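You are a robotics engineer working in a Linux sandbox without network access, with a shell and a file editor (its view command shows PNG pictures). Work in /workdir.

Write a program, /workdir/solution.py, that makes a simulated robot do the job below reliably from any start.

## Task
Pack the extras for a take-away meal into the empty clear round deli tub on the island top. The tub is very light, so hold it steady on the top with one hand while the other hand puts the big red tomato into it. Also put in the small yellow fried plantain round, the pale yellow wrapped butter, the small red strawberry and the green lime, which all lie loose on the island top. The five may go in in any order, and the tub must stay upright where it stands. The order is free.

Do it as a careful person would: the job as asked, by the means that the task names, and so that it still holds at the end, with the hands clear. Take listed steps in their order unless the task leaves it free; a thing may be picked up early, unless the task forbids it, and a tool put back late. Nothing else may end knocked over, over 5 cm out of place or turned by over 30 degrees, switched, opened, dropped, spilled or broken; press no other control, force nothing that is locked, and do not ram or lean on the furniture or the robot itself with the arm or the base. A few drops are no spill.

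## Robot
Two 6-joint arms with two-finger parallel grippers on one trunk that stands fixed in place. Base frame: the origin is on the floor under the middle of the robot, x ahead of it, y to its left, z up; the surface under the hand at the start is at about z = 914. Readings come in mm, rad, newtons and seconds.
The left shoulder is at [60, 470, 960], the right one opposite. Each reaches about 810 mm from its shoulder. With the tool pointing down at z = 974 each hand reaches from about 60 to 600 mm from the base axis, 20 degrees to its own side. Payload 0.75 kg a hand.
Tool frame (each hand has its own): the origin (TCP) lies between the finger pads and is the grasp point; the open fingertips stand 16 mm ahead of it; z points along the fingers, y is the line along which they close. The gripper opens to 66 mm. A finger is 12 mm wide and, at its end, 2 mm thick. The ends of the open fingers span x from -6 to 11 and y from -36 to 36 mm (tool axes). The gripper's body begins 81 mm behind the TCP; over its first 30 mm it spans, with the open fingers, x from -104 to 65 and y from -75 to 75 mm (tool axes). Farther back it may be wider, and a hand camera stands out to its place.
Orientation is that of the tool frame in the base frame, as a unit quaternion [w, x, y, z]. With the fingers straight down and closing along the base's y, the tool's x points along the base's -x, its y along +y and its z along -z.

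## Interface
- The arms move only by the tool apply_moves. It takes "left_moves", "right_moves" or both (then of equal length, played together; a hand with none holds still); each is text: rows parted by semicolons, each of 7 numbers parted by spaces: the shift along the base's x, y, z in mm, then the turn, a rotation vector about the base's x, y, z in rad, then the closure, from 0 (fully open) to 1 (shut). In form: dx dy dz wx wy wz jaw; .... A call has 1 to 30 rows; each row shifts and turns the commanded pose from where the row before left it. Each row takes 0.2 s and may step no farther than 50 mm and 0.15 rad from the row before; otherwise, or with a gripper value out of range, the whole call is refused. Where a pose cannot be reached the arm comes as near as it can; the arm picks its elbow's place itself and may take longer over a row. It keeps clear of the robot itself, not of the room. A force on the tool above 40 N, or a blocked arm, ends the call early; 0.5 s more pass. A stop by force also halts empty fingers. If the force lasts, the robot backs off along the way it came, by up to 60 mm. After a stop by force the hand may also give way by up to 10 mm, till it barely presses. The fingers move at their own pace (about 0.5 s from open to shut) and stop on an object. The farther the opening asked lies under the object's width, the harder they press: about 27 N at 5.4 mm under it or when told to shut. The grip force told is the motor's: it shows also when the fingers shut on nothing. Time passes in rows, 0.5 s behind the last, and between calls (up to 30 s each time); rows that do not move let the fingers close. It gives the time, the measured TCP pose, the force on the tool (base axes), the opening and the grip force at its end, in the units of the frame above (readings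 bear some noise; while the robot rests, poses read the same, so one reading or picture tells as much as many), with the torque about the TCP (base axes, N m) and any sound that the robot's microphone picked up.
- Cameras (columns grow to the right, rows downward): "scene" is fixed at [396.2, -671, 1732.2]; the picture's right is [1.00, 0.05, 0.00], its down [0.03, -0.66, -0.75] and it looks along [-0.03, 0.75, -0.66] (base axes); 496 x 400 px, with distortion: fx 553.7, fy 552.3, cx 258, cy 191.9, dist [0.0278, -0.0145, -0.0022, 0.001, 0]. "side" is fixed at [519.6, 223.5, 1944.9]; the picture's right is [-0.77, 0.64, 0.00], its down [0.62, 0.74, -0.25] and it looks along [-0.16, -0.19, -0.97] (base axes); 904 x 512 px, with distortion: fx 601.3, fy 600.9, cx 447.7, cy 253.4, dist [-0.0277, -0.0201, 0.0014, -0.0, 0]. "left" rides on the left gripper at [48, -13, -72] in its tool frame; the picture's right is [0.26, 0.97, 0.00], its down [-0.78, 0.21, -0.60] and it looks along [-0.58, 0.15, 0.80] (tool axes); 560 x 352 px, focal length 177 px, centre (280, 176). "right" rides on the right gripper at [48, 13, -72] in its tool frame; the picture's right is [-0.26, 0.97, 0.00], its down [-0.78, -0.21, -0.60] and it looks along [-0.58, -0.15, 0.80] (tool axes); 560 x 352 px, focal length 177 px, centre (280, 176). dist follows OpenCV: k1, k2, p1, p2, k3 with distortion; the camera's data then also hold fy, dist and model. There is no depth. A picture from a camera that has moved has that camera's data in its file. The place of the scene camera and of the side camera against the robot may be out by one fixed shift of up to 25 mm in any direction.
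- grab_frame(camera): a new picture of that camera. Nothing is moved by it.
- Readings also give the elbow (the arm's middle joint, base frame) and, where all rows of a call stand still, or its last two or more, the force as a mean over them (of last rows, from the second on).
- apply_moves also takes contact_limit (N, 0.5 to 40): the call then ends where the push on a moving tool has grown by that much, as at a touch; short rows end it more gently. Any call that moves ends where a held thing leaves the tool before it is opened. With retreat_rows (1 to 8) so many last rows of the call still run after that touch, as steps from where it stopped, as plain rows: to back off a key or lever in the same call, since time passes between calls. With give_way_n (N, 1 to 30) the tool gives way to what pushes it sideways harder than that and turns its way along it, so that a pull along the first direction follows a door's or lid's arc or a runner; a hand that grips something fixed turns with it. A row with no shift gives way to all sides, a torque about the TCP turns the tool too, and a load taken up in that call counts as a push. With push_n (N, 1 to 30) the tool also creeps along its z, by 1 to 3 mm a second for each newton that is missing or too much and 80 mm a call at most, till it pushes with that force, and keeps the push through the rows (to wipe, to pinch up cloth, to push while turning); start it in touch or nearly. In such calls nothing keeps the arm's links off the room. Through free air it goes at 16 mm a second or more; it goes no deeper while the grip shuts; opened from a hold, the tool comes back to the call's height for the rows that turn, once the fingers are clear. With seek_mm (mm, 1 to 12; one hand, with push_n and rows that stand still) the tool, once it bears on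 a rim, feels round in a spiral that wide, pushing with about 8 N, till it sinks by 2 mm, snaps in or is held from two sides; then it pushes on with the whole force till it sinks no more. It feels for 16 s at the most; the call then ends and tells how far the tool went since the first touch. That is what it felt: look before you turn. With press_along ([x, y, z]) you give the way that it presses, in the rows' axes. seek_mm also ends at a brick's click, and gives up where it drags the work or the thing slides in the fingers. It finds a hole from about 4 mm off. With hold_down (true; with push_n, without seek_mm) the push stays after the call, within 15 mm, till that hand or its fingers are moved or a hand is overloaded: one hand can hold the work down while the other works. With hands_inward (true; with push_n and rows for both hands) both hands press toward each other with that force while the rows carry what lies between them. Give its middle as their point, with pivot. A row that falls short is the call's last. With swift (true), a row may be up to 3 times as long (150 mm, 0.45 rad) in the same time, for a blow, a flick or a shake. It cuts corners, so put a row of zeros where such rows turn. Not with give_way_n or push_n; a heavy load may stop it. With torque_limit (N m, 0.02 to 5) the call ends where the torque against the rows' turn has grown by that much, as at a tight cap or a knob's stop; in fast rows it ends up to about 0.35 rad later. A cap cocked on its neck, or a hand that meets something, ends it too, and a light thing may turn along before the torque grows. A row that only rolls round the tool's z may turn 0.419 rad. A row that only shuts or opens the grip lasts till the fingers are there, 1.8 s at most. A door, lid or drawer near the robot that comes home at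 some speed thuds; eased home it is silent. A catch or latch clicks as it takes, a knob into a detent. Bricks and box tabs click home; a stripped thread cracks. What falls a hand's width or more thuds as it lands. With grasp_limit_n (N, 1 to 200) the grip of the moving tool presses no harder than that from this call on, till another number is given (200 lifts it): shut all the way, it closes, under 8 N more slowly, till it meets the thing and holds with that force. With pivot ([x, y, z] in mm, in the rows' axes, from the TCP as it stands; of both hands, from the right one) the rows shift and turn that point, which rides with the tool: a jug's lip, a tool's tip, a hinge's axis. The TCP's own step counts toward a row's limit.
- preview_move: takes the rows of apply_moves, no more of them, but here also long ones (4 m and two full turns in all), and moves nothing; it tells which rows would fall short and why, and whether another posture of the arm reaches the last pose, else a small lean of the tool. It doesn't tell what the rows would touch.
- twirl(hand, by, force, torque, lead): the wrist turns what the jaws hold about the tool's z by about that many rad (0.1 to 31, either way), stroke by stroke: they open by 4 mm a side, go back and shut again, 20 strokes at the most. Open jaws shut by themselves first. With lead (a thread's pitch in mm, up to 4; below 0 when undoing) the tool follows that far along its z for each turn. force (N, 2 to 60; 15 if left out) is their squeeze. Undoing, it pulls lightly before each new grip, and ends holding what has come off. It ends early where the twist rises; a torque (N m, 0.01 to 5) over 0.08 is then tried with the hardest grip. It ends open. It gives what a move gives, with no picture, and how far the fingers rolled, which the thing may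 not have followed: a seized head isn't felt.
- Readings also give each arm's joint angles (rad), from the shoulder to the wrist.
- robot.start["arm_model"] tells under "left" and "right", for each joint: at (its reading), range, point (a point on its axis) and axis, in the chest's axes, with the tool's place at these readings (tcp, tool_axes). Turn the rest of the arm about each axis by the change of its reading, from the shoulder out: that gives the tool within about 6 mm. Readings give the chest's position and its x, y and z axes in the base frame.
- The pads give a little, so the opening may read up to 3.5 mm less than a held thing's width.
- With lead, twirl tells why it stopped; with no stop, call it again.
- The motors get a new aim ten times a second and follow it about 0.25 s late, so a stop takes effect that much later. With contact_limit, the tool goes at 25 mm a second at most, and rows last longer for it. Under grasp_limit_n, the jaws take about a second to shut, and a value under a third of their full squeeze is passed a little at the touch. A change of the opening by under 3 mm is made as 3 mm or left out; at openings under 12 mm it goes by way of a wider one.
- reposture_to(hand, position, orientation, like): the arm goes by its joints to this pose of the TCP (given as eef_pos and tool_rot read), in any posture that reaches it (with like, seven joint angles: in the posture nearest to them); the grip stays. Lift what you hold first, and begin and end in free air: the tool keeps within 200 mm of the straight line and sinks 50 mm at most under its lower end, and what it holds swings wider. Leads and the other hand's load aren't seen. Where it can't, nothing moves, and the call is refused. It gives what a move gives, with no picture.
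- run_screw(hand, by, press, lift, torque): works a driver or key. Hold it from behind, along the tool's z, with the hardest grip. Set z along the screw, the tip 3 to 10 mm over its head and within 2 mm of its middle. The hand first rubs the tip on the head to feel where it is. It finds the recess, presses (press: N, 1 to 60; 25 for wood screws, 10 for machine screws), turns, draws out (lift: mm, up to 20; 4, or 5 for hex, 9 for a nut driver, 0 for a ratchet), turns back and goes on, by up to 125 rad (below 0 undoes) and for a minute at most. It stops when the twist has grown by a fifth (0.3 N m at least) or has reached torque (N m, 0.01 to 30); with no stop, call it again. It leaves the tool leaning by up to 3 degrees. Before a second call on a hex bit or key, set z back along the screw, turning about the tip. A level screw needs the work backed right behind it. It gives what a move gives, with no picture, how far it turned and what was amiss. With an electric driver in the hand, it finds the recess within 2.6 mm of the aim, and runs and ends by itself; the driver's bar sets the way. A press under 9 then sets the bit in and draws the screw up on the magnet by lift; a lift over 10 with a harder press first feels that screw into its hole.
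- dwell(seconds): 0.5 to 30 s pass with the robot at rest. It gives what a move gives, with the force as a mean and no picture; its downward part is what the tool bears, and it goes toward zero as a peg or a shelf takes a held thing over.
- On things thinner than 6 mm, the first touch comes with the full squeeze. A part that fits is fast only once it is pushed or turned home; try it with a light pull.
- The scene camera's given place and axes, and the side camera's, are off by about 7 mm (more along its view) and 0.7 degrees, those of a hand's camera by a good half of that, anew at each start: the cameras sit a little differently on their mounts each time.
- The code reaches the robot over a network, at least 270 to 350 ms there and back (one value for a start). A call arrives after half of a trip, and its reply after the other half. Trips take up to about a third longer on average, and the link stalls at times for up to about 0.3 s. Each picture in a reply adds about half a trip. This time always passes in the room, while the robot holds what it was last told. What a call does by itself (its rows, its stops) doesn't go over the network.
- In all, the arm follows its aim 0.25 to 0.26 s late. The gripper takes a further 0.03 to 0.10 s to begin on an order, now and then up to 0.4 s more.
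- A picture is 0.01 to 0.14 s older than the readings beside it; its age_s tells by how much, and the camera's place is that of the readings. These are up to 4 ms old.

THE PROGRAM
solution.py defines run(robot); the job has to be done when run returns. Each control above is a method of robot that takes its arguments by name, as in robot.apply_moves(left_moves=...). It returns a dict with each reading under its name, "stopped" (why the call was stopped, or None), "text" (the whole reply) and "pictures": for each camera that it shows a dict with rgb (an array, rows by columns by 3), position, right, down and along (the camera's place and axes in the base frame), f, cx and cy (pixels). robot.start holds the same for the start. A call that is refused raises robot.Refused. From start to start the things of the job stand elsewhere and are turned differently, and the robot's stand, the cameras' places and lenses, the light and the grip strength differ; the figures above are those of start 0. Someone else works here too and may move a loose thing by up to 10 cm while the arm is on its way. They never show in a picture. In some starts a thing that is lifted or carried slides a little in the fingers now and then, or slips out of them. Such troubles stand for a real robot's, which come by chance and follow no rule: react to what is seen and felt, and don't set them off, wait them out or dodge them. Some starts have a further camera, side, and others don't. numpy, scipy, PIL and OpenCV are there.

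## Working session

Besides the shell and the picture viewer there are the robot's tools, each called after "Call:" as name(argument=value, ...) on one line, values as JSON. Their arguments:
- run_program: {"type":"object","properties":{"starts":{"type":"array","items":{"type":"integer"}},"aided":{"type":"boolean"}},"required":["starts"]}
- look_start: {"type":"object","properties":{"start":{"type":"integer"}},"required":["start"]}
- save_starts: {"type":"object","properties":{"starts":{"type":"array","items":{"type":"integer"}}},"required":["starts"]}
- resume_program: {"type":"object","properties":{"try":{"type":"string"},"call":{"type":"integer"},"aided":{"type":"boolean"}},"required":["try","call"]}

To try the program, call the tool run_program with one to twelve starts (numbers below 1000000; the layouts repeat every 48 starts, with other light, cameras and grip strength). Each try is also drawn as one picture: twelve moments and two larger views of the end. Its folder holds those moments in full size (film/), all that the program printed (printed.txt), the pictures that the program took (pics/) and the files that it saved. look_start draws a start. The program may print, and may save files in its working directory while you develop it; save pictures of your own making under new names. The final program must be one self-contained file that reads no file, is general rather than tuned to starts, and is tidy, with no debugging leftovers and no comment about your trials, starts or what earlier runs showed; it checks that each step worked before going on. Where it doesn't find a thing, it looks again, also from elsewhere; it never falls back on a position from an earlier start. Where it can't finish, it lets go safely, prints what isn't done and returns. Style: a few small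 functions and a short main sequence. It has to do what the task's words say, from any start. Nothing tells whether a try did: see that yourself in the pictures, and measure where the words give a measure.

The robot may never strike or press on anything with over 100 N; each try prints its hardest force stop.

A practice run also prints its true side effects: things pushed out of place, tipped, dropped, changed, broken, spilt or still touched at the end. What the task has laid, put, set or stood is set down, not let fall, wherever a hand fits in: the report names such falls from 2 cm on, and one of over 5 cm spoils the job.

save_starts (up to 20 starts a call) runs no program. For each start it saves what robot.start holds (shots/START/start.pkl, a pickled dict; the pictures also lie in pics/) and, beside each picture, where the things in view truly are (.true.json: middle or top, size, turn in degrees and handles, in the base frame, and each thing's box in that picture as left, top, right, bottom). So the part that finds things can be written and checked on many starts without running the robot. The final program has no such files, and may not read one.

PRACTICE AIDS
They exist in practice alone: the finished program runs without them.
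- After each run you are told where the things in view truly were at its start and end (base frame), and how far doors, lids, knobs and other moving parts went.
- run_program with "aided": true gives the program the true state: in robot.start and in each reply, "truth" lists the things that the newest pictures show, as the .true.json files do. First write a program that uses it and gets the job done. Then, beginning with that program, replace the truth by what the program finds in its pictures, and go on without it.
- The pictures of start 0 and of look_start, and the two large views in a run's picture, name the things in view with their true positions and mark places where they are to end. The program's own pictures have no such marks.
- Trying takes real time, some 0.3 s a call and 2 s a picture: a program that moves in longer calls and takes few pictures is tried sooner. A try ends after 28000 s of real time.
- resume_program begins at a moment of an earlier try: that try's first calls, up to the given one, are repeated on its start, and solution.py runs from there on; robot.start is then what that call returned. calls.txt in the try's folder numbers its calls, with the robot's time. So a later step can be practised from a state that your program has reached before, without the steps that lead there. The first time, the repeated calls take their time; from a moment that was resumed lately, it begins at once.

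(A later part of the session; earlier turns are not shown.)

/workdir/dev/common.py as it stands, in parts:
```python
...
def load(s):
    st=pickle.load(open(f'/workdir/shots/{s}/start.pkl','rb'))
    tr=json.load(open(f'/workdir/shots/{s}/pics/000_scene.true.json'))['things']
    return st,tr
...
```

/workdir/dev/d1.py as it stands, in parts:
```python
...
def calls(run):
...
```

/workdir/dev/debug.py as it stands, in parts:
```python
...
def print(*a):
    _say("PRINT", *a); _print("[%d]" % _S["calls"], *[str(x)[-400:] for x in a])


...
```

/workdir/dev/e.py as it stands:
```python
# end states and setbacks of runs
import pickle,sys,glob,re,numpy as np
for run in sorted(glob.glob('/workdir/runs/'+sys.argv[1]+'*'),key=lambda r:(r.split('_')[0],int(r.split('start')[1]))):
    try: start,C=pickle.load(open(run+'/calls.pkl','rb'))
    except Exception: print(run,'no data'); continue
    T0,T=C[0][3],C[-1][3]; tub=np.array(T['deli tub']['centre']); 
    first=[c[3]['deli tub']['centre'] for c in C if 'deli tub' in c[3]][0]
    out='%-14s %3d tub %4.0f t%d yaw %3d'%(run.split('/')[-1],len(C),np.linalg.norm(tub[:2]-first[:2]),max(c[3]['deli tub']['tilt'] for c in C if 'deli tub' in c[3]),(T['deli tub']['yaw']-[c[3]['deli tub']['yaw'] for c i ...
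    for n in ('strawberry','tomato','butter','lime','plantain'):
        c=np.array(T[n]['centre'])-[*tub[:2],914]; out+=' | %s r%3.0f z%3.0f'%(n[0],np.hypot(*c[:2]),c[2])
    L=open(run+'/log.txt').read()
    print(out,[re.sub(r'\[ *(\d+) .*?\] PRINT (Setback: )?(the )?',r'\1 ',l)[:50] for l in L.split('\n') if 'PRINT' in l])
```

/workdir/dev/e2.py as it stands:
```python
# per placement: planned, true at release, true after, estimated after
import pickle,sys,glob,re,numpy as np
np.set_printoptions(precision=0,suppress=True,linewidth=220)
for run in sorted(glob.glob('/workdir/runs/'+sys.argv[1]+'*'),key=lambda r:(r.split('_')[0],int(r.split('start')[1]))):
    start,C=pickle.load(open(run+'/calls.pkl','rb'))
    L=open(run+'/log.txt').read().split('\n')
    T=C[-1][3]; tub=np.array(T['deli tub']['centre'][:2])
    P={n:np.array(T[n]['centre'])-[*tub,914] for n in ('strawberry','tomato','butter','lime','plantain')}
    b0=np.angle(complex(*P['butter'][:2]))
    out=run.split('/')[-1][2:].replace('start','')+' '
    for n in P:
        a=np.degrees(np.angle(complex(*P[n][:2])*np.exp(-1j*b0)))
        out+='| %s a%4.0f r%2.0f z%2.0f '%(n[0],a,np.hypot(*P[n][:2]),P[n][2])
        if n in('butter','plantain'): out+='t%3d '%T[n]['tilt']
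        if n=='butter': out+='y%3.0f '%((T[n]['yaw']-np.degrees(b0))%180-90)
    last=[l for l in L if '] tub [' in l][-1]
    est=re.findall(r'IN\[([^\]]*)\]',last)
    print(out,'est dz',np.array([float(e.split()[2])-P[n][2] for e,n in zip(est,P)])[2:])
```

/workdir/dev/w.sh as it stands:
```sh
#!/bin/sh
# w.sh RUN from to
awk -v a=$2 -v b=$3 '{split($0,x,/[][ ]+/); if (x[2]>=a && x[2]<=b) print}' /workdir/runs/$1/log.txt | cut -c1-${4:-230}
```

Call:
run_program(starts=[29,30,31,32,35,37,38,39,40,41,42,43], aided=true)

```text
start 29: the program ran to its end; ended at 359 s after 202 calls; force stops 0; side effects: none; picture: runs/022_start29/film.png
truly, at the start (base frame, mm): empty deli tub middle [523.0, 30.0, 953.0], turned 15.0 degrees; tomato middle [480.0, 206.0, 938.0], turned -148.0 degrees; fried plantain round middle [384.0, -49.0, 928.0], turned -66.0 degrees; wrapped butter middle [333.0, -187.0, 945.0], turned 122.0 degrees; hulled strawberry middle [497.0, -68.0, 927.0], turned -96.0 degrees; lime middle [425.0, -181.0, 933.0], turned -81.0 degrees; kitchen scale tare button middle [644.0, 405.0, 933.0], slid to -0.0 (shut 0.0, open 2.0)
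truly, at the end (base frame, mm): empty deli tub middle [533.0, 45.0, 953.0], turned -6.0 degrees; tomato middle [522.0, 42.0, 942.0], turned -36.0 degrees; fried plantain round middle [505.0, 44.0, 990.0], turned -25.0 degrees; wrapped butter middle [546.0, 66.0, 986.0], turned 147.0 degrees; hulled strawberry middle [555.0, 27.0, 931.0], turned -37.0 degrees; lime middle [534.0, 15.0, 985.0], turned -40.0 degrees; lid middle [598.0, -525.0, 1032.0], turned 180.0 degrees; yogurt tub middle [598.0, -525.0, 974.0], turned 180.0 degrees; lid middle [683.0, -443.0, 1113.0], turned -170.0 degrees; oil bottle middle [683.0, -443.0, 1016.0], turned -170.0 degrees; empty blue sachet middle [510.0, -715.0, 925.0], turned -150.0 degrees; vacuum flask lid middle [684.0, -608.0, 1071.0], turned 155.0 degrees
truly, parts that move: kitchen scale tare button slides from 0 (shut) to 2 (open) mm: -0 at the start, -0 to -0 on the way, -0 at the end; lunch box drawer slides from 0 (shut) to 298 (open) mm: 0 at the start, 0 to 0 on the way, 0 at the end; probe thermometer on button slides from 0 (shut) to 3 (open) mm: -0 at the start, -0 to -0 on the way, -0 at the end; cutlery top drawer slides from 0 (shut) to 298 (open) mm: 0 at the start, 0 to 0 on the way, 0 at the end

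start 30: the program ran to its end; ended at 320 s after 184 calls; force stops 0; side effects: none; picture: runs/022_start30/film.png
truly, at the start (base frame, mm): empty deli tub middle [481.0, 17.0, 953.0], turned -172.0 degrees; tomato middle [420.0, 214.0, 938.0], turned -59.0 degrees; fried plantain round middle [365.0, 67.0, 928.0], turned -13.0 degrees; wrapped butter middle [320.0, -110.0, 945.0], turned 142.0 degrees; hulled strawberry middle [591.0, -36.0, 927.0], turned 155.0 degrees; lime middle [501.0, -327.0, 933.0], turned 73.0 degrees; kitchen scale tare button middle [594.0, 455.0, 933.0], slid to -0.0 (shut 0.0, open 2.0)
truly, at the end (base frame, mm): empty deli tub middle [480.0, 14.0, 953.0], turned -173.0 degrees; tomato middle [474.0, 27.0, 942.0], turned -138.0 degrees; fried plantain round middle [458.0, 36.0, 983.0], turned 12.0 degrees; wrapped butter middle [474.0, -9.0, 987.0], turned 168.0 degrees; hulled strawberry middle [503.0, -2.0, 930.0], turned -127.0 degrees; lime middle [498.0, 38.0, 990.0], turned 146.0 degrees; lid middle [548.0, -475.0, 1032.0], turned 180.0 degrees; yogurt tub middle [548.0, -475.0, 974.0], turned 180.0 degrees; lid middle [633.0, -393.0, 1113.0], turned -170.0 degrees; oil bottle middle [633.0, -393.0, 1016.0], turned -170.0 degrees; kitchen scale tare button middle [594.0, 455.0, 933.0], slid to -0.0 (shut 0.0, open 2.0); empty blue sachet middle [460.0, -665.0, 925.0], turned -150.0 degrees; vacuum flask lid middle [634.0, -558.0, 1071.0], turned 155.0 degrees; vacuum flask middle [635.0, -555.0, 989.0], turned 155.0 degrees; cutlery top drawer middle [422.0, -545.0, 751.0], slid to 0.0 (shut 0.0, open 298.0); folded salmon slice middle [467.0, -771.0, 981.0], turned 85.0 degrees
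truly, parts that move: kitchen scale tare button slides from 0 (shut) to 2 (open) mm: -0 at the start, -0 to -0 on the way, -0 at the end; lunch box drawer slides from 0 (shut) to 298 (open) mm: 0 at the start, 0 to 0 on the way, 0 at the end; cutlery top drawer slides from 0 (shut) to 298 (open) mm: 0 at the start, 0 to 0 on the way, 0 at the end; probe thermometer on button slides from 0 (shut) to 3 (open) mm: -0 at the start, -0 to -0 on the way, -0 at the end

start 31: the program ran to its end; ended at 394 s after 219 calls; force stops 0; side effects: none; picture: runs/022_start31/film.png
truly, at the start (base frame, mm): empty deli tub middle [516.0, 111.0, 953.0], turned -134.0 degrees; tomato middle [458.0, 323.0, 938.0], turned 46.0 degrees; fried plantain round middle [478.0, -52.0, 928.0], turned -173.0 degrees; wrapped butter middle [375.0, -50.0, 945.0], turned -149.0 degrees; hulled strawberry middle [587.0, -139.0, 927.0], turned 12.0 degrees; lime middle [415.0, -320.0, 933.0], turned -17.0 degrees; lid middle [598.0, -425.0, 1032.0], turned 180.0 degrees; empty blue sachet middle [510.0, -615.0, 925.0], turned -150.0 degrees; yogurt tub middle [598.0, -425.0, 974.0], turned 180.0 degrees; folded salmon slice middle [461.0, -748.0, 979.0], turned 163.0 degrees; folded salmon slice middle [517.0, -721.0, 981.0], turned 85.0 degrees; folded salmon slice middle [495.0, -759.0, 987.0], turned 108.0 degrees; vacuum flask lid middle [684.0, -508.0, 1071.0], turned 155.0 degrees; folded salmon slice middle [523.0, -738.0, 965.0], turned 116.0 degrees; cucumber chunk middle [498.0, -743.0, 935.0], turned 83.0 degrees; lid middle [683.0, -343.0, 1113.0], turned -170.0 degrees
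truly, at the end (base frame, mm): empty deli tub middle [514.0, 98.0, 953.0], turned -145.0 degrees; tomato middle [508.0, 110.0, 942.0], turned -79.0 degrees; fried plantain round middle [524.0, 124.0, 984.0], turned -9.0 degrees; wrapped butter middle [521.0, 78.0, 985.0], turned -126.0 degrees; hulled strawberry middle [528.0, 77.0, 933.0], turned -24.0 degrees; lime middle [485.0, 100.0, 986.0], turned -126.0 degrees; lid middle [598.0, -425.0, 1032.0], turned 180.0 degrees; yogurt tub middle [598.0, -425.0, 974.0], turned 180.0 degrees; empty blue sachet middle [510.0, -615.0, 925.0], turned -150.0 degrees; folded salmon slice middle [461.0, -748.0, 979.0], turned 163.0 degrees; lid middle [683.0, -343.0, 1113.0], turned -170.0 degrees; folded salmon slice middle [517.0, -721.0, 981.0], turned 85.0 degrees; vacuum flask lid middle [684.0, -508.0, 1071.0], turned 155.0 degrees; kitchen scale tare button middle [644.0, 505.0, 933.0], slid to -0.0 (shut 0.0, open 2.0); folded salmon slice middle [472.0, -752.0, 956.0], turned 127.0 degrees; oil bottle middle [683.0, -343.0, 1016.0], turned -170.0 degrees
truly, parts that move: lunch box drawer slides from 0 (shut) to 298 (open) mm: 0 at the start, 0 to 0 on the way, 0 at the end; kitchen scale tare button slides from 0 (shut) to 2 (open) mm: -0 at the start, -0 to -0 on the way, -0 at the end; probe thermometer on button slides from 0 (shut) to 3 (open) mm: -0 at the start, -0 to -0 on the way, -0 at the end; cutlery top drawer slides from 0 (shut) to 298 (open) mm: 0 at the start, 0 to 0 on the way, 0 at the end; linen top drawer slides from 0 (shut) to 298 (open) mm: -0 at the start, -0 to -0 on the way, -0 at the end

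start 32: the program ran to its end; ended at 359 s after 213 calls; force stops 0; side effects: none; picture: runs/022_start32/film.png
truly, at the start (base frame, mm): empty deli tub middle [522.0, 27.0, 953.0], turned -156.0 degrees; tomato middle [469.0, 200.0, 938.0], turned 125.0 degrees; fried plantain round middle [330.0, 11.0, 928.0], turned -103.0 degrees; wrapped butter middle [346.0, -103.0, 945.0], turned -63.0 degrees; hulled strawberry middle [572.0, -168.0, 927.0], turned 107.0 degrees; lime middle [483.0, -118.0, 933.0], turned 59.0 degrees
truly, at the end (base frame, mm): empty deli tub middle [521.0, 23.0, 953.0], turned -150.0 degrees; tomato middle [515.0, 38.0, 942.0], turned 57.0 degrees; fried plantain round middle [497.0, 46.0, 1000.0], turned -179.0 degrees; wrapped butter middle [520.0, 4.0, 991.0], turned 148.0 degrees; hulled strawberry middle [539.0, 3.0, 934.0], turned -78.0 degrees; lime middle [536.0, 45.0, 988.0], turned 134.0 degrees; lid middle [598.0, -525.0, 1032.0], turned 180.0 degrees; yogurt tub middle [598.0, -525.0, 974.0], turned 180.0 degrees; lid middle [683.0, -443.0, 1113.0], turned -170.0 degrees; kitchen scale tare button middle [644.0, 405.0, 933.0], slid to -0.0 (shut 0.0, open 2.0); oil bottle middle [683.0, -443.0, 1016.0], turned -170.0 degrees; empty blue sachet middle [510.0, -715.0, 925.0], turned -150.0 degrees; vacuum flask lid middle [683.0, -608.0, 1071.0], turned 155.0 degrees
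truly, parts that move: lunch box drawer slides from 0 (shut) to 298 (open) mm: 0 at the start, 0 to 0 on the way, 0 at the end; kitchen scale tare button slides from 0 (shut) to 2 (open) mm: -0 at the start, -0 to -0 on the way, -0 at the end; probe thermometer on button slides from 0 (shut) to 3 (open) mm: -0 at the start, -0 to -0 on the way, -0 at the end; linen top drawer slides from 0 (shut) to 298 (open) mm: -0 at the start, -0 to -0 on the way, -0 at the end; cutlery top drawer slides from 0 (shut) to 298 (open) mm: 0 at the start, 0 to 0 on the way, 0 at the end

start 35: the program ran to its end; ended at 330 s after 182 calls; force stops 0; side effects: none; picture: runs/022_start35/film.png
truly, at the start (base frame, mm): empty deli tub middle [464.0, -59.0, 953.0], turned 86.0 degrees; tomato middle [302.0, 196.0, 938.0], turned -174.0 degrees; fried plantain round middle [320.0, 13.0, 928.0], turned 156.0 degrees; wrapped butter middle [440.0, -180.0, 945.0], turned 94.0 degrees; hulled strawberry middle [622.0, -241.0, 927.0], turned 102.0 degrees; lime middle [395.0, -325.0, 933.0], turned -29.0 degrees; kitchen scale tare button middle [594.0, 405.0, 933.0], slid to -0.0 (shut 0.0, open 2.0); lid middle [633.0, -443.0, 1113.0], turned -170.0 degrees; kitchen timer start button middle [566.0, 731.0, 948.0], slid to -0.0 (shut 0.0, open 3.0); lid middle [548.0, -525.0, 1032.0], turned 180.0 degrees
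truly, at the end (base frame, mm): empty deli tub middle [465.0, -56.0, 953.0], turned 79.0 degrees; tomato middle [463.0, -65.0, 942.0], turned 28.0 degrees; fried plantain round middle [448.0, -29.0, 995.0], turned -66.0 degrees; wrapped butter middle [456.0, -80.0, 996.0], turned 163.0 degrees; hulled strawberry middle [490.0, -40.0, 931.0], turned 103.0 degrees; lime middle [480.0, -35.0, 975.0], turned 13.0 degrees; lid middle [548.0, -525.0, 1032.0], turned 180.0 degrees; yogurt tub middle [548.0, -525.0, 974.0], turned 180.0 degrees; lid middle [633.0, -443.0, 1113.0], turned -170.0 degrees; kitchen scale tare button middle [594.0, 405.0, 933.0], slid to -0.0 (shut 0.0, open 2.0); oil bottle middle [633.0, -443.0, 1016.0], turned -170.0 degrees; vacuum flask lid middle [634.0, -608.0, 1071.0], turned 155.0 degrees; empty blue sachet middle [460.0, -715.0, 925.0], turned -150.0 degrees; vacuum flask middle [635.0, -605.0, 989.0], turned 155.0 degrees; cutlery top drawer middle [422.0, -595.0, 751.0], slid to 0.0 (shut 0.0, open 298.0); kitchen scale middle [680.0, 460.0, 923.0], turned -90.0 degrees
truly, parts that move: kitchen scale tare button slides from 0 (shut) to 2 (open) mm: -0 at the start, -0 to -0 on the way, -0 at the end; kitchen timer start button slides from 0 (shut) to 3 (open) mm: -0 at the start, -0 to -0 on the way, -0 at the end; lunch box drawer slides from 0 (shut) to 298 (open) mm: 0 at the start, 0 to 0 on the way, 0 at the end; probe thermometer on button slides from 0 (shut) to 3 (open) mm: -0 at the start, -0 to -0 on the way, -0 at the end; cutlery top drawer slides from 0 (shut) to 298 (open) mm: 0 at the start, 0 to 0 on the way, 0 at the end

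start 37: the program ran to its end; ended at 347 s after 200 calls; force stops 0; side effects: none; picture: runs/022_start37/film.png
truly, at the start (base frame, mm): empty deli tub middle [486.0, 67.0, 953.0], turned -170.0 degrees; tomato middle [518.0, 251.0, 938.0], turned 96.0 degrees; fried plantain round middle [322.0, 135.0, 928.0], turned 22.0 degrees; wrapped butter middle [329.0, -83.0, 945.0], turned -127.0 degrees; hulled strawberry middle [520.0, -90.0, 927.0], turned -51.0 degrees; lime middle [490.0, -239.0, 933.0], turned -34.0 degrees; lid middle [598.0, -525.0, 1032.0], turned 180.0 degrees; yogurt tub middle [598.0, -525.0, 974.0], turned 180.0 degrees; lid middle [683.0, -443.0, 1113.0], turned -170.0 degrees; empty blue sachet middle [510.0, -715.0, 925.0], turned -150.0 degrees; oil bottle middle [683.0, -443.0, 1016.0], turned -170.0 degrees; vacuum flask lid middle [684.0, -608.0, 1071.0], turned 155.0 degrees; vacuum flask middle [685.0, -605.0, 989.0], turned 155.0 degrees; folded salmon slice middle [517.0, -821.0, 981.0], turned 85.0 degrees
truly, at the end (base frame, mm): empty deli tub middle [482.0, 70.0, 953.0], turned -169.0 degrees; tomato middle [486.0, 83.0, 942.0], turned 169.0 degrees; fried plantain round middle [516.0, 70.0, 998.0], turned 20.0 degrees; wrapped butter middle [469.0, 51.0, 985.0], turned 162.0 degrees; hulled strawberry middle [481.0, 42.0, 931.0], turned 53.0 degrees; lime middle [485.0, 97.0, 988.0], turned -152.0 degrees; lid middle [598.0, -525.0, 1032.0], turned 180.0 degrees; yogurt tub middle [598.0, -525.0, 974.0], turned 180.0 degrees; lid middle [683.0, -443.0, 1113.0], turned -170.0 degrees; kitchen scale tare button middle [644.0, 405.0, 933.0], slid to -0.0 (shut 0.0, open 2.0); oil bottle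 middle [683.0, -443.0, 1016.0], turned -170.0 degrees; empty blue sachet middle [510.0, -715.0, 925.0], turned -150.0 degrees; vacuum flask lid middle [684.0, -608.0, 1071.0], turned 155.0 degrees
truly, parts that move: lunch box drawer slides from 0 (shut) to 298 (open) mm: 0 at the start, 0 to 0 on the way, 0 at the end; kitchen scale tare button slides from 0 (shut) to 2 (open) mm: -0 at the start, -0 to -0 on the way, -0 at the end; probe thermometer on button slides from 0 (shut) to 3 (open) mm: -0 at the start, -0 to -0 on the way, -0 at the end; cutlery top drawer slides from 0 (shut) to 298 (open) mm: 0 at the start, 0 to 0 on the way, 0 at the end; linen top drawer slides from 0 (shut) to 298 (open) mm: -0 at the start, -0 to -0 on the way, -0 at the end

start 38: the program ran to its end; ended at 313 s after 177 calls; force stops 0; side effects: none; picture: runs/022_start38/film.png
truly, at the start (base frame, mm): empty deli tub middle [395.0, -19.0, 953.0], turned -156.0 degrees; tomato middle [392.0, 127.0, 938.0], turned 170.0 degrees; fried plantain round middle [400.0, -190.0, 928.0], turned -65.0 degrees; wrapped butter middle [304.0, -272.0, 945.0], turned 102.0 degrees; hulled strawberry middle [558.0, -278.0, 927.0], turned -18.0 degrees; lime middle [417.0, -305.0, 933.0], turned -70.0 degrees; kitchen timer dial middle [580.0, 618.0, 954.0], turned to 0.0 degrees (shut 0.0, open 270.0); kitchen timer middle [590.0, 610.0, 929.0], turned -90.0 degrees; kitchen scale tare button middle [594.0, 255.0, 933.0], slid to -0.0 (shut 0.0, open 2.0); lunch box drawer middle [423.0, -165.0, 768.0], slid to 0.0 (shut 0.0, open 298.0)
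truly, at the end (base frame, mm): empty deli tub middle [399.0, -17.0, 953.0], turned -160.0 degrees; tomato middle [404.0, -33.0, 950.0], turned 10.0 degrees; fried plantain round middle [404.0, -47.0, 987.0], turned -159.0 degrees; wrapped butter middle [378.0, -1.0, 992.0], turned 69.0 degrees; hulled strawberry middle [426.0, -5.0, 931.0], turned -18.0 degrees; lime middle [424.0, -8.0, 980.0], turned -90.0 degrees; lid middle [548.0, -675.0, 1032.0], turned 180.0 degrees; lid middle [633.0, -593.0, 1113.0], turned -170.0 degrees; yogurt tub middle [548.0, -675.0, 974.0], turned 180.0 degrees; kitchen scale tare button middle [594.0, 255.0, 933.0], slid to -0.0 (shut 0.0, open 2.0); oil bottle middle [633.0, -593.0, 1016.0], turned -170.0 degrees; kitchen timer middle [590.0, 610.0, 929.0], turned -90.0 degrees; probe thermometer on button middle [666.0, -448.0, 936.0], slid to -0.0 (shut 0.0, open 3.0); linen top drawer middle [413.0, 415.0, 705.0], slid to -0.0 (shut 0.0, open 298.0)
truly, parts that move: kitchen timer dial turns from 0 (shut) to 270 (open) degrees: 0 at the start, 0 to 0 on the way, 0 at the end; kitchen scale tare button slides from 0 (shut) to 2 (open) mm: -0 at the start, -0 to -0 on the way, -0 at the end; lunch box drawer slides from 0 (shut) to 298 (open) mm: 0 at the start, 0 to 0 on the way, 0 at the end; kitchen timer start button slides from 0 (shut) to 3 (open) mm: -0 at the start, -0 to -0 on the way, -0 at the end; linen top drawer slides from 0 (shut) to 298 (open) mm: -0 at the start, -0 to -0 on the way, -0 at the end; probe thermometer on button slides from 0 (shut) to 3 (open) mm: -0 at the start, -0 to -0 on the way, -0 at the end

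start 39: the program ran to its end; ended at 387 s after 229 calls; force stops 0; side effects: none; picture: runs/022_start39/film.png
truly, at the start (base frame, mm): empty deli tub middle [450.0, 68.0, 953.0], turned -170.0 degrees; tomato middle [420.0, 216.0, 938.0], turned -93.0 degrees; fried plantain round middle [367.0, -95.0, 928.0], turned 78.0 degrees; wrapped butter middle [510.0, -145.0, 945.0], turned -138.0 degrees; hulled strawberry middle [377.0, -167.0, 927.0], turned -132.0 degrees; lime middle [500.0, -329.0, 933.0], turned -176.0 degrees; kitchen timer start button middle [616.0, 631.0, 948.0], slid to -0.0 (shut 0.0, open 3.0); kitchen timer dial middle [630.0, 668.0, 954.0], turned to 0.0 degrees (shut 0.0, open 270.0); lunch box drawer middle [473.0, -115.0, 768.0], slid to 0.0 (shut 0.0, open 298.0)
truly, at the end (base frame, mm): empty deli tub middle [444.0, 57.0, 953.0], turned -174.0 degrees; tomato middle [431.0, 54.0, 949.0], turned -23.0 degrees; fried plantain round middle [465.0, 31.0, 1001.0], turned 1.0 degrees; wrapped butter middle [462.0, 72.0, 993.0], turned 149.0 degrees; hulled strawberry middle [469.0, 64.0, 931.0], turned -66.0 degrees; lime middle [424.0, 34.0, 990.0], turned -116.0 degrees; lid middle [598.0, -625.0, 1032.0], turned 180.0 degrees; yogurt tub middle [598.0, -625.0, 974.0], turned 180.0 degrees; lid middle [683.0, -543.0, 1113.0], turned -170.0 degrees; kitchen scale tare button middle [644.0, 305.0, 933.0], slid to -0.0 (shut 0.0, open 2.0); oil bottle middle [683.0, -543.0, 1016.0], turned -170.0 degrees; kitchen timer start button middle [616.0, 631.0, 948.0], slid to -0.0 (shut 0.0, open 3.0)
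truly, parts that move: kitchen timer start button slides from 0 (shut) to 3 (open) mm: -0 at the start, -0 to -0 on the way, -0 at the end; kitchen timer dial turns from 0 (shut) to 270 (open) degrees: 0 at the start, 0 to 0 on the way, 0 at the end; lunch box drawer slides from 0 (shut) to 298 (open) mm: 0 at the start, 0 to 0 on the way, 0 at the end; kitchen scale tare button slides from 0 (shut) to 2 (open) mm: -0 at the start, -0 to -0 on the way, -0 at the end; probe thermometer on button slides from 0 (shut) to 3 (open) mm: -0 at the start, -0 to -0 on the way, -0 at the end; linen top drawer slides from 0 (shut) to 298 (open) mm: -0 at the start, -0 to -0 on the way, -0 at the end
[88] Setback: the butter is not between the fingers

start 40: the program ran to its end; ended at 331 s after 185 calls; force stops 0; side effects: none; picture: runs/022_start40/film.png
truly, at the start (base frame, mm): empty deli tub middle [459.0, -14.0, 953.0], turned -92.0 degrees; tomato middle [338.0, 211.0, 938.0], turned 80.0 degrees; fried plantain round middle [318.0, 43.0, 928.0], turned 157.0 degrees; wrapped butter middle [315.0, -56.0, 945.0], turned -178.0 degrees; hulled strawberry middle [533.0, -179.0, 927.0], turned 14.0 degrees; lime middle [456.0, -198.0, 933.0], turned 171.0 degrees; lunch box drawer middle [423.0, -65.0, 768.0], slid to 0.0 (shut 0.0, open 298.0)
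truly, at the end (base frame, mm): empty deli tub middle [464.0, -22.0, 953.0], turned -85.0 degrees; tomato middle [467.0, -35.0, 942.0], turned 21.0 degrees; fried plantain round middle [493.0, -15.0, 993.0], turned 145.0 degrees; wrapped butter middle [451.0, 0.0, 983.0], turned -142.0 degrees; hulled strawberry middle [480.0, 2.0, 931.0], turned 64.0 degrees; lime middle [468.0, -49.0, 985.0], turned -104.0 degrees; lid middle [548.0, -575.0, 1032.0], turned 180.0 degrees; yogurt tub middle [548.0, -575.0, 974.0], turned 180.0 degrees; lid middle [633.0, -493.0, 1113.0], turned -170.0 degrees; kitchen scale tare button middle [594.0, 355.0, 933.0], slid to -0.0 (shut 0.0, open 2.0); oil bottle middle [633.0, -493.0, 1016.0], turned -170.0 degrees; kitchen timer start button middle [566.0, 681.0, 948.0], slid to -0.0 (shut 0.0, open 3.0); vacuum flask lid middle [634.0, -658.0, 1071.0], turned 155.0 degrees; kitchen scale middle [680.0, 410.0, 923.0], turned -90.0 degrees; empty blue sachet middle [460.0, -765.0, 925.0], turned -150.0 degrees; probe thermometer on button middle [681.0, -347.0, 936.0], slid to -0.0 (shut 0.0, open 3.0)
truly, parts that move: lunch box drawer slides from 0 (shut) to 298 (open) mm: 0 at the start, 0 to 0 on the way, 0 at the end; kitchen scale tare button slides from 0 (shut) to 2 (open) mm: -0 at the start, -0 to -0 on the way, -0 at the end; linen top drawer slides from 0 (shut) to 298 (open) mm: -0 at the start, -0 to -0 on the way, -0 at the end; probe thermometer on button slides from 0 (shut) to 3 (open) mm: -0 at the start, -0 to -0 on the way, -0 at the end; kitchen timer start button slides from 0 (shut) to 3 (open) mm: -0 at the start, -0 to -0 on the way, -0 at the end; kitchen timer dial turns from 0 (shut) to 270 (open) degrees: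 0 at the start, 0 to 0 on the way, 0 at the end

start 41: the program ran to its end; ended at 315 s after 183 calls; force stops 0; side effects: none; picture: runs/022_start41/film.png
truly, at the start (base frame, mm): empty deli tub middle [487.0, 146.0, 953.0], turned 158.0 degrees; tomato middle [437.0, 306.0, 938.0], turned -102.0 degrees; fried plantain round middle [326.0, 33.0, 928.0], turned -166.0 degrees; wrapped butter middle [465.0, -64.0, 945.0], turned -9.0 degrees; hulled strawberry middle [416.0, 37.0, 927.0], turned -30.0 degrees; lime middle [366.0, -160.0, 933.0], turned -95.0 degrees; lid middle [548.0, -425.0, 1032.0], turned 180.0 degrees; yogurt tub middle [548.0, -425.0, 974.0], turned 180.0 degrees; empty blue sachet middle [460.0, -615.0, 925.0], turned -150.0 degrees; vacuum flask lid middle [634.0, -508.0, 1071.0], turned 155.0 degrees; folded salmon slice middle [411.0, -748.0, 979.0], turned 163.0 degrees; folded salmon slice middle [467.0, -721.0, 981.0], turned 85.0 degrees; lid middle [633.0, -343.0, 1113.0], turned -170.0 degrees; folded salmon slice middle [422.0, -752.0, 956.0], turned 127.0 degrees; folded salmon slice middle [391.0, -791.0, 981.0], turned 164.0 degrees; vacuum flask middle [635.0, -505.0, 989.0], turned 155.0 degrees
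truly, at the end (base frame, mm): empty deli tub middle [476.0, 143.0, 953.0], turned 144.0 degrees; tomato middle [470.0, 129.0, 946.0], turned -29.0 degrees; fried plantain round middle [469.0, 114.0, 985.0], turned -79.0 degrees; wrapped butter middle [490.0, 163.0, 968.0], turned -40.0 degrees; hulled strawberry middle [507.0, 140.0, 933.0], turned -10.0 degrees; lime middle [450.0, 154.0, 996.0], turned 155.0 degrees; lid middle [548.0, -425.0, 1032.0], turned 180.0 degrees; yogurt tub middle [548.0, -425.0, 974.0], turned 180.0 degrees; empty blue sachet middle [460.0, -615.0, 925.0], turned -150.0 degrees; lid middle [633.0, -343.0, 1113.0], turned -170.0 degrees; vacuum flask lid middle [634.0, -508.0, 1071.0], turned 155.0 degrees; oil bottle middle [633.0, -343.0, 1016.0], turned -170.0 degrees; kitchen scale tare button middle [594.0, 505.0, 933.0], slid to -0.0 (shut 0.0, open 2.0); folded salmon slice middle [467.0, -721.0, 981.0], turned 85.0 degrees; folded salmon slice middle [411.0, -748.0, 979.0], turned 163.0 degrees; vacuum flask middle [635.0, -505.0, 989.0], turned 155.0 degrees
truly, parts that move: lunch box drawer slides from 0 (shut) to 298 (open) mm: 0 at the start, 0 to 0 on the way, 0 at the end; kitchen scale tare button slides from 0 (shut) to 2 (open) mm: -0 at the start, -0 to -0 on the way, -0 at the end; probe thermometer on button slides from 0 (shut) to 3 (open) mm: -0 at the start, -0 to -0 on the way, -0 at the end; cutlery top drawer slides from 0 (shut) to 298 (open) mm: 0 at the start, 0 to 0 on the way, 0 at the end

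start 42: the program ran to its end; ended at 312 s after 181 calls; force stops 0; side effects: none; picture: runs/022_start42/film.png
truly, at the start (base frame, mm): empty deli tub middle [453.0, 144.0, 953.0], turned 74.0 degrees; tomato middle [339.0, 317.0, 938.0], turned 50.0 degrees; fried plantain round middle [321.0, 193.0, 928.0], turned -120.0 degrees; wrapped butter middle [279.0, -31.0, 945.0], turned -8.0 degrees; hulled strawberry middle [488.0, 2.0, 927.0], turned -173.0 degrees; lime middle [347.0, -193.0, 933.0], turned -63.0 degrees; lid middle [548.0, -475.0, 1032.0], turned 180.0 degrees; yogurt tub middle [548.0, -475.0, 974.0], turned 180.0 degrees; lid middle [633.0, -393.0, 1113.0], turned -170.0 degrees; empty blue sachet middle [460.0, -665.0, 925.0], turned -150.0 degrees; vacuum flask lid middle [634.0, -558.0, 1071.0], turned 155.0 degrees; oil bottle middle [633.0, -393.0, 1016.0], turned -170.0 degrees; vacuum flask middle [635.0, -555.0, 989.0], turned 155.0 degrees; folded salmon slice middle [411.0, -798.0, 979.0], turned 163.0 degrees; folded salmon slice middle [422.0, -802.0, 956.0], turned 127.0 degrees; folded salmon slice middle [391.0, -841.0, 981.0], turned 164.0 degrees
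truly, at the end (base frame, mm): empty deli tub middle [451.0, 136.0, 953.0], turned 81.0 degrees; tomato middle [454.0, 151.0, 943.0], turned 128.0 degrees; fried plantain round middle [444.0, 165.0, 996.0], turned -33.0 degrees; wrapped butter middle [433.0, 120.0, 986.0], turned -54.0 degrees; hulled strawberry middle [470.0, 116.0, 931.0], turned -159.0 degrees; lime middle [478.0, 141.0, 985.0], turned 20.0 degrees; lid middle [548.0, -475.0, 1032.0], turned 180.0 degrees; yogurt tub middle [548.0, -475.0, 974.0], turned 180.0 degrees; lid middle [633.0, -393.0, 1113.0], turned -170.0 degrees; oil bottle middle [633.0, -393.0, 1016.0], turned -170.0 degrees; empty blue sachet middle [460.0, -665.0, 925.0], turned -150.0 degrees; kitchen scale tare button middle [594.0, 455.0, 933.0], slid to -0.0 (shut 0.0, open 2.0); vacuum flask lid middle [634.0, -558.0, 1071.0], turned 155.0 degrees; vacuum flask middle [635.0, -555.0, 989.0], turned 155.0 degrees; cutlery top drawer middle [422.0, -545.0, 751.0], slid to 0.0 (shut 0.0, open 298.0); folded salmon slice middle [467.0, -771.0, 981.0], turned 85.0 degrees
truly, parts that move: lunch box drawer slides from 0 (shut) to 298 (open) mm: 0 at the start, 0 to 0 on the way, 0 at the end; kitchen scale tare button slides from 0 (shut) to 2 (open) mm: -0 at the start, -0 to -0 on the way, -0 at the end; probe thermometer on button slides from 0 (shut) to 3 (open) mm: -0 at the start, -0 to -0 on the way, -0 at the end; cutlery top drawer slides from 0 (shut) to 298 (open) mm: 0 at the start, 0 to 0 on the way, 0 at the end

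start 43: the program ran to its end; ended at 404 s after 233 calls; force stops 0; side effects: none; picture: runs/022_start43/film.png
truly, at the start (base frame, mm): empty deli tub middle [489.0, 109.0, 953.0], turned 90.0 degrees; tomato middle [380.0, 129.0, 938.0], turned -97.0 degrees; fried plantain round middle [300.0, 67.0, 928.0], turned -61.0 degrees; wrapped butter middle [384.0, -1.0, 945.0], turned -91.0 degrees; hulled strawberry middle [552.0, -99.0, 927.0], turned -101.0 degrees; lime middle [426.0, -297.0, 933.0], turned -132.0 degrees
truly, at the end (base frame, mm): empty deli tub middle [491.0, 107.0, 953.0], turned 92.0 degrees; tomato middle [493.0, 121.0, 942.0], turned -14.0 degrees; fried plantain round middle [500.0, 136.0, 998.0], turned 2.0 degrees; wrapped butter middle [469.0, 96.0, 991.0], turned -68.0 degrees; hulled strawberry middle [505.0, 80.0, 933.0], turned -95.0 degrees; lime middle [514.0, 96.0, 984.0], turned -84.0 degrees; lid middle [548.0, -475.0, 1032.0], turned 180.0 degrees; yogurt tub middle [548.0, -475.0, 974.0], turned 180.0 degrees; lid middle [633.0, -393.0, 1113.0], turned -170.0 degrees; empty blue sachet middle [460.0, -665.0, 925.0], turned -150.0 degrees; oil bottle middle [633.0, -393.0, 1016.0], turned -170.0 degrees; kitchen scale tare button middle [594.0, 455.0, 933.0], slid to -0.0 (shut 0.0, open 2.0); vacuum flask lid middle [633.0, -558.0, 1071.0], turned 155.0 degrees; vacuum flask middle [635.0, -555.0, 989.0], turned 155.0 degrees; cutlery top drawer middle [422.0, -545.0, 751.0], slid to 0.0 (shut 0.0, open 298.0); folded salmon slice middle [467.0, -771.0, 981.0], turned 85.0 degrees
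truly, parts that move: lunch box drawer slides from 0 (shut) to 298 (open) mm: 0 at the start, 0 to 0 on the way, 0 at the end; kitchen scale tare button slides from 0 (shut) to 2 (open) mm: -0 at the start, -0 to -0 on the way, -0 at the end; cutlery top drawer slides from 0 (shut) to 298 (open) mm: 0 at the start, 0 to 0 on the way, 0 at the end; probe thermometer on button slides from 0 (shut) to 3 (open) mm: -0 at the start, -0 to -0 on the way, -0 at the end
```

```bash
cd /workdir/dev; python3 e.py 022; python3 e2.py 022; python3 e4.py 022 | cut -c1-150; ./w.sh 022_start39 82 89 160
```

```text
022_start29    202 tub   18 t3 yaw -21 | s r 28 z 17 | t r 11 z 28 | b r 25 z 72 | l r 30 z 71 | p r 28 z 76 []
022_start30    184 tub    3 t1 yaw  -1 | s r 28 z 16 | t r 14 z 28 | b r 24 z 73 | l r 30 z 76 | p r 31 z 69 []
022_start31    219 tub   13 t4 yaw -11 | s r 25 z 19 | t r 13 z 28 | b r 21 z 71 | l r 29 z 72 | p r 28 z 70 []
022_start32    213 tub    4 t1 yaw   6 | s r 27 z 20 | t r 16 z 28 | b r 19 z 77 | l r 27 z 74 | p r 33 z 86 []
022_start35    182 tub    3 t0 yaw  -7 | s r 30 z 17 | t r  9 z 28 | b r 26 z 82 | l r 26 z 61 | p r 32 z 81 []
022_start37    200 tub    5 t3 yaw   1 | s r 28 z 17 | t r 14 z 28 | b r 23 z 71 | l r 27 z 74 | p r 34 z 84 []
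022_start38    177 tub    4 t1 yaw  -4 | s r 30 z 17 | t r 17 z 36 | b r 26 z 78 | l r 27 z 66 | p r 30 z 73 []
022_start39    229 tub   13 t4 yaw  -4 | s r 26 z 17 | t r 13 z 35 | b r 23 z 79 | l r 30 z 76 | p r 33 z 87 ['88 butter is not between the fingers']
022_start40    185 tub    9 t1 yaw   7 | s r 29 z 17 | t r 13 z 28 | b r 26 z 69 | l r 27 z 71 | p r 30 z 79 []
022_start41    183 tub   11 t7 yaw -14 | s r 31 z 19 | t r 15 z 32 | b r 24 z 54 | l r 28 z 82 | p r 30 z 71 []
022_start42    181 tub    8 t3 yaw   7 | s r 28 z 17 | t r 15 z 29 | b r 24 z 72 | l r 27 z 71 | p r 30 z 82 []
022_start43    233 tub    3 t0 yaw   2 | s r 30 z 19 | t r 14 z 28 | b r 25 z 77 | l r 25 z 70 | p r 30 z 84 []
2_29 | s a -98 r28 z17 | t a 137 r11 z28 | b a  -0 r25 z72 t 32 y -1 | l a-146 r30 z71 | p a 124 r28 z76 t 57  est dz [0. 3. 2.]
2_30 | s a  70 r28 z16 | t a-141 r14 z28 | b a  -0 r24 z73 t 24 y  3 | l a 158 r30 z76 | p a-120 r31 z69 t100  est dz [8. 3. 5.]
2_31 | s a  14 r25 z19 | t a-173 r13 z28 | b a   0 r21 z71 t 52 y 35 | l a-113 r29 z72 | p a 140 r28 z70 t 83  est dz [2. 4. 1.]
2_32 | s a  45 r27 z20 | t a-155 r16 z28 | b a  -0 r19 z77 t 23 y-29 | l a 149 r27 z74 | p a-131 r33 z86 t 69  est dz [-5.  6.  1.]
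2_35 | s a 143 r30 z17 | t a   8 r 9 z28 | b a  -0 r26 z82 t 13 y  4 | l a 165 r26 z61 | p a-127 r32 z81 t 35  est dz [-1.  6.  1.]
2_37 | s a  32 r28 z17 | t a-163 r14 z28 | b a   0 r23 z71 t 31 y 16 | l a-152 r27 z74 | p a 124 r34 z84 t 35  est dz [-4. -3. -2.]
2_38 | s a-119 r30 z17 | t a 145 r17 z36 | b a   0 r26 z78 t 27 y 16 | l a-123 r27 z66 | p a 137 r30 z73 t 14  est dz [-8.  4.  2.]
2_39 | s a -24 r26 z17 | t a 153 r13 z35 | b a   0 r23 z79 t 43 y 19 | l a-171 r30 z76 | p a -91 r33 z87 t 55  est dz [-3.  5.  1.]
2_40 | s a -64 r29 z17 | t a 162 r13 z28 | b a   0 r26 z69 t 34 y  7 | l a 158 r27 z71 | p a-107 r30 z79 t 43  est dz [ 3.  0. -2.]
2_41 | s a -61 r31 z19 | t a-168 r15 z32 | b a   0 r24 z54 t134 y -5 | l a 102 r28 z82 | p a-159 r30 z71 t 12  est dz [12.  5.  0.]
2_42 | s a  92 r28 z17 | t a-143 r15 z29 | b a  -0 r24 z72 t 33 y -6 | l a 149 r27 z71 | p a-118 r30 z82 t 57  est dz [-7.  3.  2.]
2_43 | s a  91 r30 z19 | t a-125 r14 z28 | b a  -0 r25 z77 t 22 y -5 | l a 128 r25 z70 | p a-134 r30 z84 t 40  est dz [-8.  3. -2.]
22_29  r pinch | held d 17 z 0 t0 | low d 17 z 2 t2 | open d 17 z 2 t2 | free d 17 z 0 t0 | in hold moved  1 w 2.2 gf 6 fall 47
22_30  r pinch | held d  9 z 1 t1 | low d 10 z 1 t0 | open d  9 z 1 t0 | free d 10 z 0 t0 | in hold moved  1 w 2.5 gf 5 fall 45
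22_31  r pinch | held d  6 z 1 t1 | low d  7 z 0 t0 | open d  7 z 1 t0 | free d  3 z 0 t0 | in hold moved  5 w 8.3 gf 12 fall 46
22_32  r pinch | held d  5 z 1 t1 | low d  4 z 0 t0 | open d  5 z 0 t0 | free d  6 z 0 t0 | in hold moved  4 w 5.8 gf 5 fall 47
22_35  l pinch | held d  5 z 1 t0 | low d  2 z 0 t0 | open d  2 z 0 t0 | free d  4 z 0 t0 | in hold moved  3 w 5.0 gf 6 fall 48
22_37  r pinch | held d  4 z 2 t3 | low d  4 z 1 t1 | open d  6 z 0 t0 | free d  6 z 0 t0 | in hold moved  2 w 2.9 gf 15 fall 51
22_38  l pinch | held d  2 z 1 t1 | low d  2 z 1 t1 | open d  1 z 0 t0 | free d  1 z 0 t0 | in hold moved  1 w 2.5 gf 6 fall 42
22_39  r pinch | held d  4 z 4 t4 | low d 12 z 1 t1 | open d 11 z 0 t0 | free d  9 z 0 t0 | in hold moved 11 w 2.6 gf 14 fall 38
22_40  r pinch | held d  5 z 1 t1 | low d  3 z 0 t0 | open d  3 z 0 t0 | free d  3 z 0 t0 | in hold moved  2 w 4.6 gf 3 fall 38
22_41  r pinch | held d  8 z 5 t6 | low d  8 z 5 t7 | open d  9 z 4 t6 | free d 12 z 0 t0 | in hold moved  9 w 3.2 gf 7 fall 44
22_42  r pinch | held d  8 z 2 t3 | low d  8 z 0 t0 | open d  7 z 0 t0 | free d  8 z 0 t0 | in hold moved  2 w 8.3 gf 5 fall 37
22_43  r pinch | held d  8 z 0 t0 | low d  6 z 0 t0 | open d  6 z 0 t0 | free d  7 z 0 t0 | in hold moved  4 w 5.3 gf 5 fall 47
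[ 82 142s]    look right jump [ 3.4 -2.1 -1.1] [-1.7 -1.4 -0.2]
[ 83 142s]    tub moved 6.1 [0. 4.] tilt (0, -172.0, [444.0, 66.0, 953.0]) ['8.7/8.8', '3.8/5.4']
[ 83 142s] tub [444.  70.] err [0. 4.] tilt 0 | stra IN[22.  1. 18.]true[26.  3. 17.] | toma IN[-11.  -7.  38.]true[-10.  -6.  35.] | butt e[-6.  2. -5.] | lime
[ 83 142s] == pack butter
[ 83 142s] -- pick right butter
[ 85 151s]    look right jump [-1.6 -2.   2.8] [1.1 4.2 0.5]
[ 86 151s]    follow butter moved 3.9 agree 0.85 [-1.7  2.4 -3.8]
[ 87 154s]      moved err [-1.2  0.2 -4.5] slack [-1.   1.   1.   1.  -0.8  1. ]
[ 88 154s]    between 0.00
[ 88 154s] PRINT Setback: the butter is not between the fingers
[ 88 154s] == free_hands
```

```bash
cd /workdir/dev; for r in 022_start29 022_start41; do n=$(grep -m1 "hold_tub" ../runs/$r/log.txt | sed 's/\[ *\([0-9]*\).*/\1/'); ./w.sh $r $((n+1)) $((n+22)) 190; python3 - $r $n <<'E'
import pickle,sys,numpy as np
start,C=pickle.load(open('/workdir/runs/%s/calls.pkl'%sys.argv[1],'rb')); n=int(sys.argv[2])
print([(i+1,*map(int,C[i][3]['deli tub']['centre']),C[i][3]['deli tub']['tilt'],int(C[i][3]['deli tub']['yaw'])) for i in range(n+5,n+16)])
E
done
```

```text
[ 75 131s]    jaw right 30.0 -> 29.4 0.0
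[ 77 137s]    look right jump [-4.   7.1 -6.8] [-3.  -0.5 -1.7]
[ 78 137s]    tub moved 2.0 [-1.  2.] tilt (0, 14.0, [524.0, 31.0, 953.0]) ['4.9/4.9', '5.6/6.5']
[ 79 140s]      moved err [ -0.4  -1.4 -12.1] slack [-1.  1.  1.  1.  1. -1.]
[ 80 142s]      moved err [ 3.4 -1.8  1.1] slack [-0.7  0.   1.   1.  -1.  -1. ]
[ 81 143s]      moved err [-1.7  2.2  0.2] slack [ 0.3  0.   1.   1.  -1.  -1. ]
[ 82 144s]      moved err [-1.   0.9  1.1] slack [-0.4  0.  -0.2 -1.  -0.1  1. ]
[ 82 144s]    lowered right [ 45.8 -28.6  81.9] ang [  23.   49. -121.] err [-1.   0.9  1.1] [-0.2  0.2  0.4] F 11
[ 83 147s]    jaw right 0.0 -> 2.2 6.5
[ 83 147s] -- put_in left 
[ 86 153s]    look left jump [ 0.1 -4.4 -6. ] [ 5.5 -2.7  1.8]
[ 87 156s]      moved err [ 1.   0.2 -3.5] slack [-1. -1.  1.  1. -1.  1.]
[ 88 158s]      moved err [ 0.6  0.7 -2.5] slack [-0.7  0.   1.   1.  -1.  -1. ]
[ 89 159s]      moved err [0.5 0.2 1.7] slack [-0.4  0.   1.   1.  -1.  -1. ]
[ 90 160s]      moved err [-0.2 -1.3  2. ] slack [-0.2  0.   1.   1.  -1.  -1. ]
[ 90 160s]    lowered left [-7.8 22.8 83.9] ang [ 10. -29. 109.] err [-0.2 -1.3  2. ] [-0.4  0.3 -0. ] F 30 load [-6.2 16.2 77.1] true [-16.   4.  75.]
[ 91 161s]    jaw left 58.8 -> 58.6 0.0
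[ 92 163s]      moved err [-1.3  2.   2.9] slack [-0.1  0.  -1.  -1.   1.   1. ]
[(78, 524, 31, 953, 0, 14), (79, 524, 31, 953, 0, 14), (80, 524, 31, 953, 0, 14), (81, 524, 31, 953, 0, 14), (82, 524, 31, 953, 0, 14), (83, 532, 46, 953, 0, -5), (84, 532, 46, 954, 1, -5), (85, 532, 45, 954, 1, -5), (86, 532, 45, 954, 1, -5), (87, 533, 45, 954, 2, -5), (88, 533, 45, 955, 2, -5)]
[ 55  94s]    jaw right 30.0 -> 30.3 0.1
[ 57  99s]    look right jump [-0.3  3.7 -1.9] [-1.8 -0.1 -0.8]
[ 58  99s]    tub moved 0.0 [-2.  3.] tilt (0, 158.0, [487.0, 146.0, 953.0]) ['0.8/3.1', '8.1/8.5']
[ 59 102s]      moved err [-0.5  2.1 -1.8] slack [ 0.3  1.   1.  -1.   1.   1. ]
[ 60 103s]      moved err [ 1.5 -0.6 -0.8] slack [-0.7  0.   1.   1.  -1.  -1. ]
[ 61 104s]      moved err [ 1.2 -0.8 -2.2] slack [-0.1  0.   1.   1.  -1.  -1. ]
[ 62 105s]      moved err [-1.6  2.1  4.6] slack [ 1.  0.  1.  1. -1. -1.]
[ 63 106s]      moved err [-0.7  1.5 -0.6] slack [-0.4  0.   1.   1.  -1.  -1. ]
[ 63 106s]    lowered right [-53.8   2.6  80.8] ang [10. 62. 87.] err [-0.7  1.5 -0.6] [-0.2 -0.2  0.6] F 27
[ 64 109s]    jaw right 0.0 -> 3.9 3.1
[ 64 109s] -- put_in left 
[ 67 115s]    look left jump [ 0.3 -3.6 -4.7] [ 2.4 -2.  -0.9]
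[ 68 117s]      moved err [ 1.8  4.7 -0.8] slack [-1.  1.  1.  1. -1. -1.]
[ 69 118s]      moved err [ 2.1  3.1 -0.4] slack [ 1.  0.  1.  1. -1. -1.]
[ 70 120s]      moved err [1.9 1.8 4.9] slack [ 1.  0.  1.  1. -1. -1.]
[ 71 121s]      moved err [1.9 1.7 8.5] slack [ 1.  0.  1.  0. -1. -1.]
[ 72 122s]    lowered left [-5.8 -5.8 72.3] ang [-13. -27.  76.] err [ 1.3  2.1 13.1] [-0.3 -1.7  0.5] F 20 load [ -6.9 -10.   75.6] true [-4.  0. 77.]
[ 73 124s]    jaw left 59.7 -> 58.8 0.1
[ 74 126s]      moved err [-1.7 -2.  -6.9] slack [ 1.   0.  -1.  -0.2  1.   1. ]
[(58, 487, 146, 953, 0, 158), (59, 487, 146, 953, 0, 158), (60, 487, 146, 953, 0, 158), (61, 487, 146, 953, 0, 158), (62, 487, 146, 953, 0, 158), (63, 487, 146, 953, 0, 158), (64, 485, 138, 958, 6, 149), (65, 485, 138, 958, 6, 149), (66, 484, 138, 958, 6, 149), (67, 484, 138, 958, 6, 149), (68, 484, 138, 958, 6, 149)]
```

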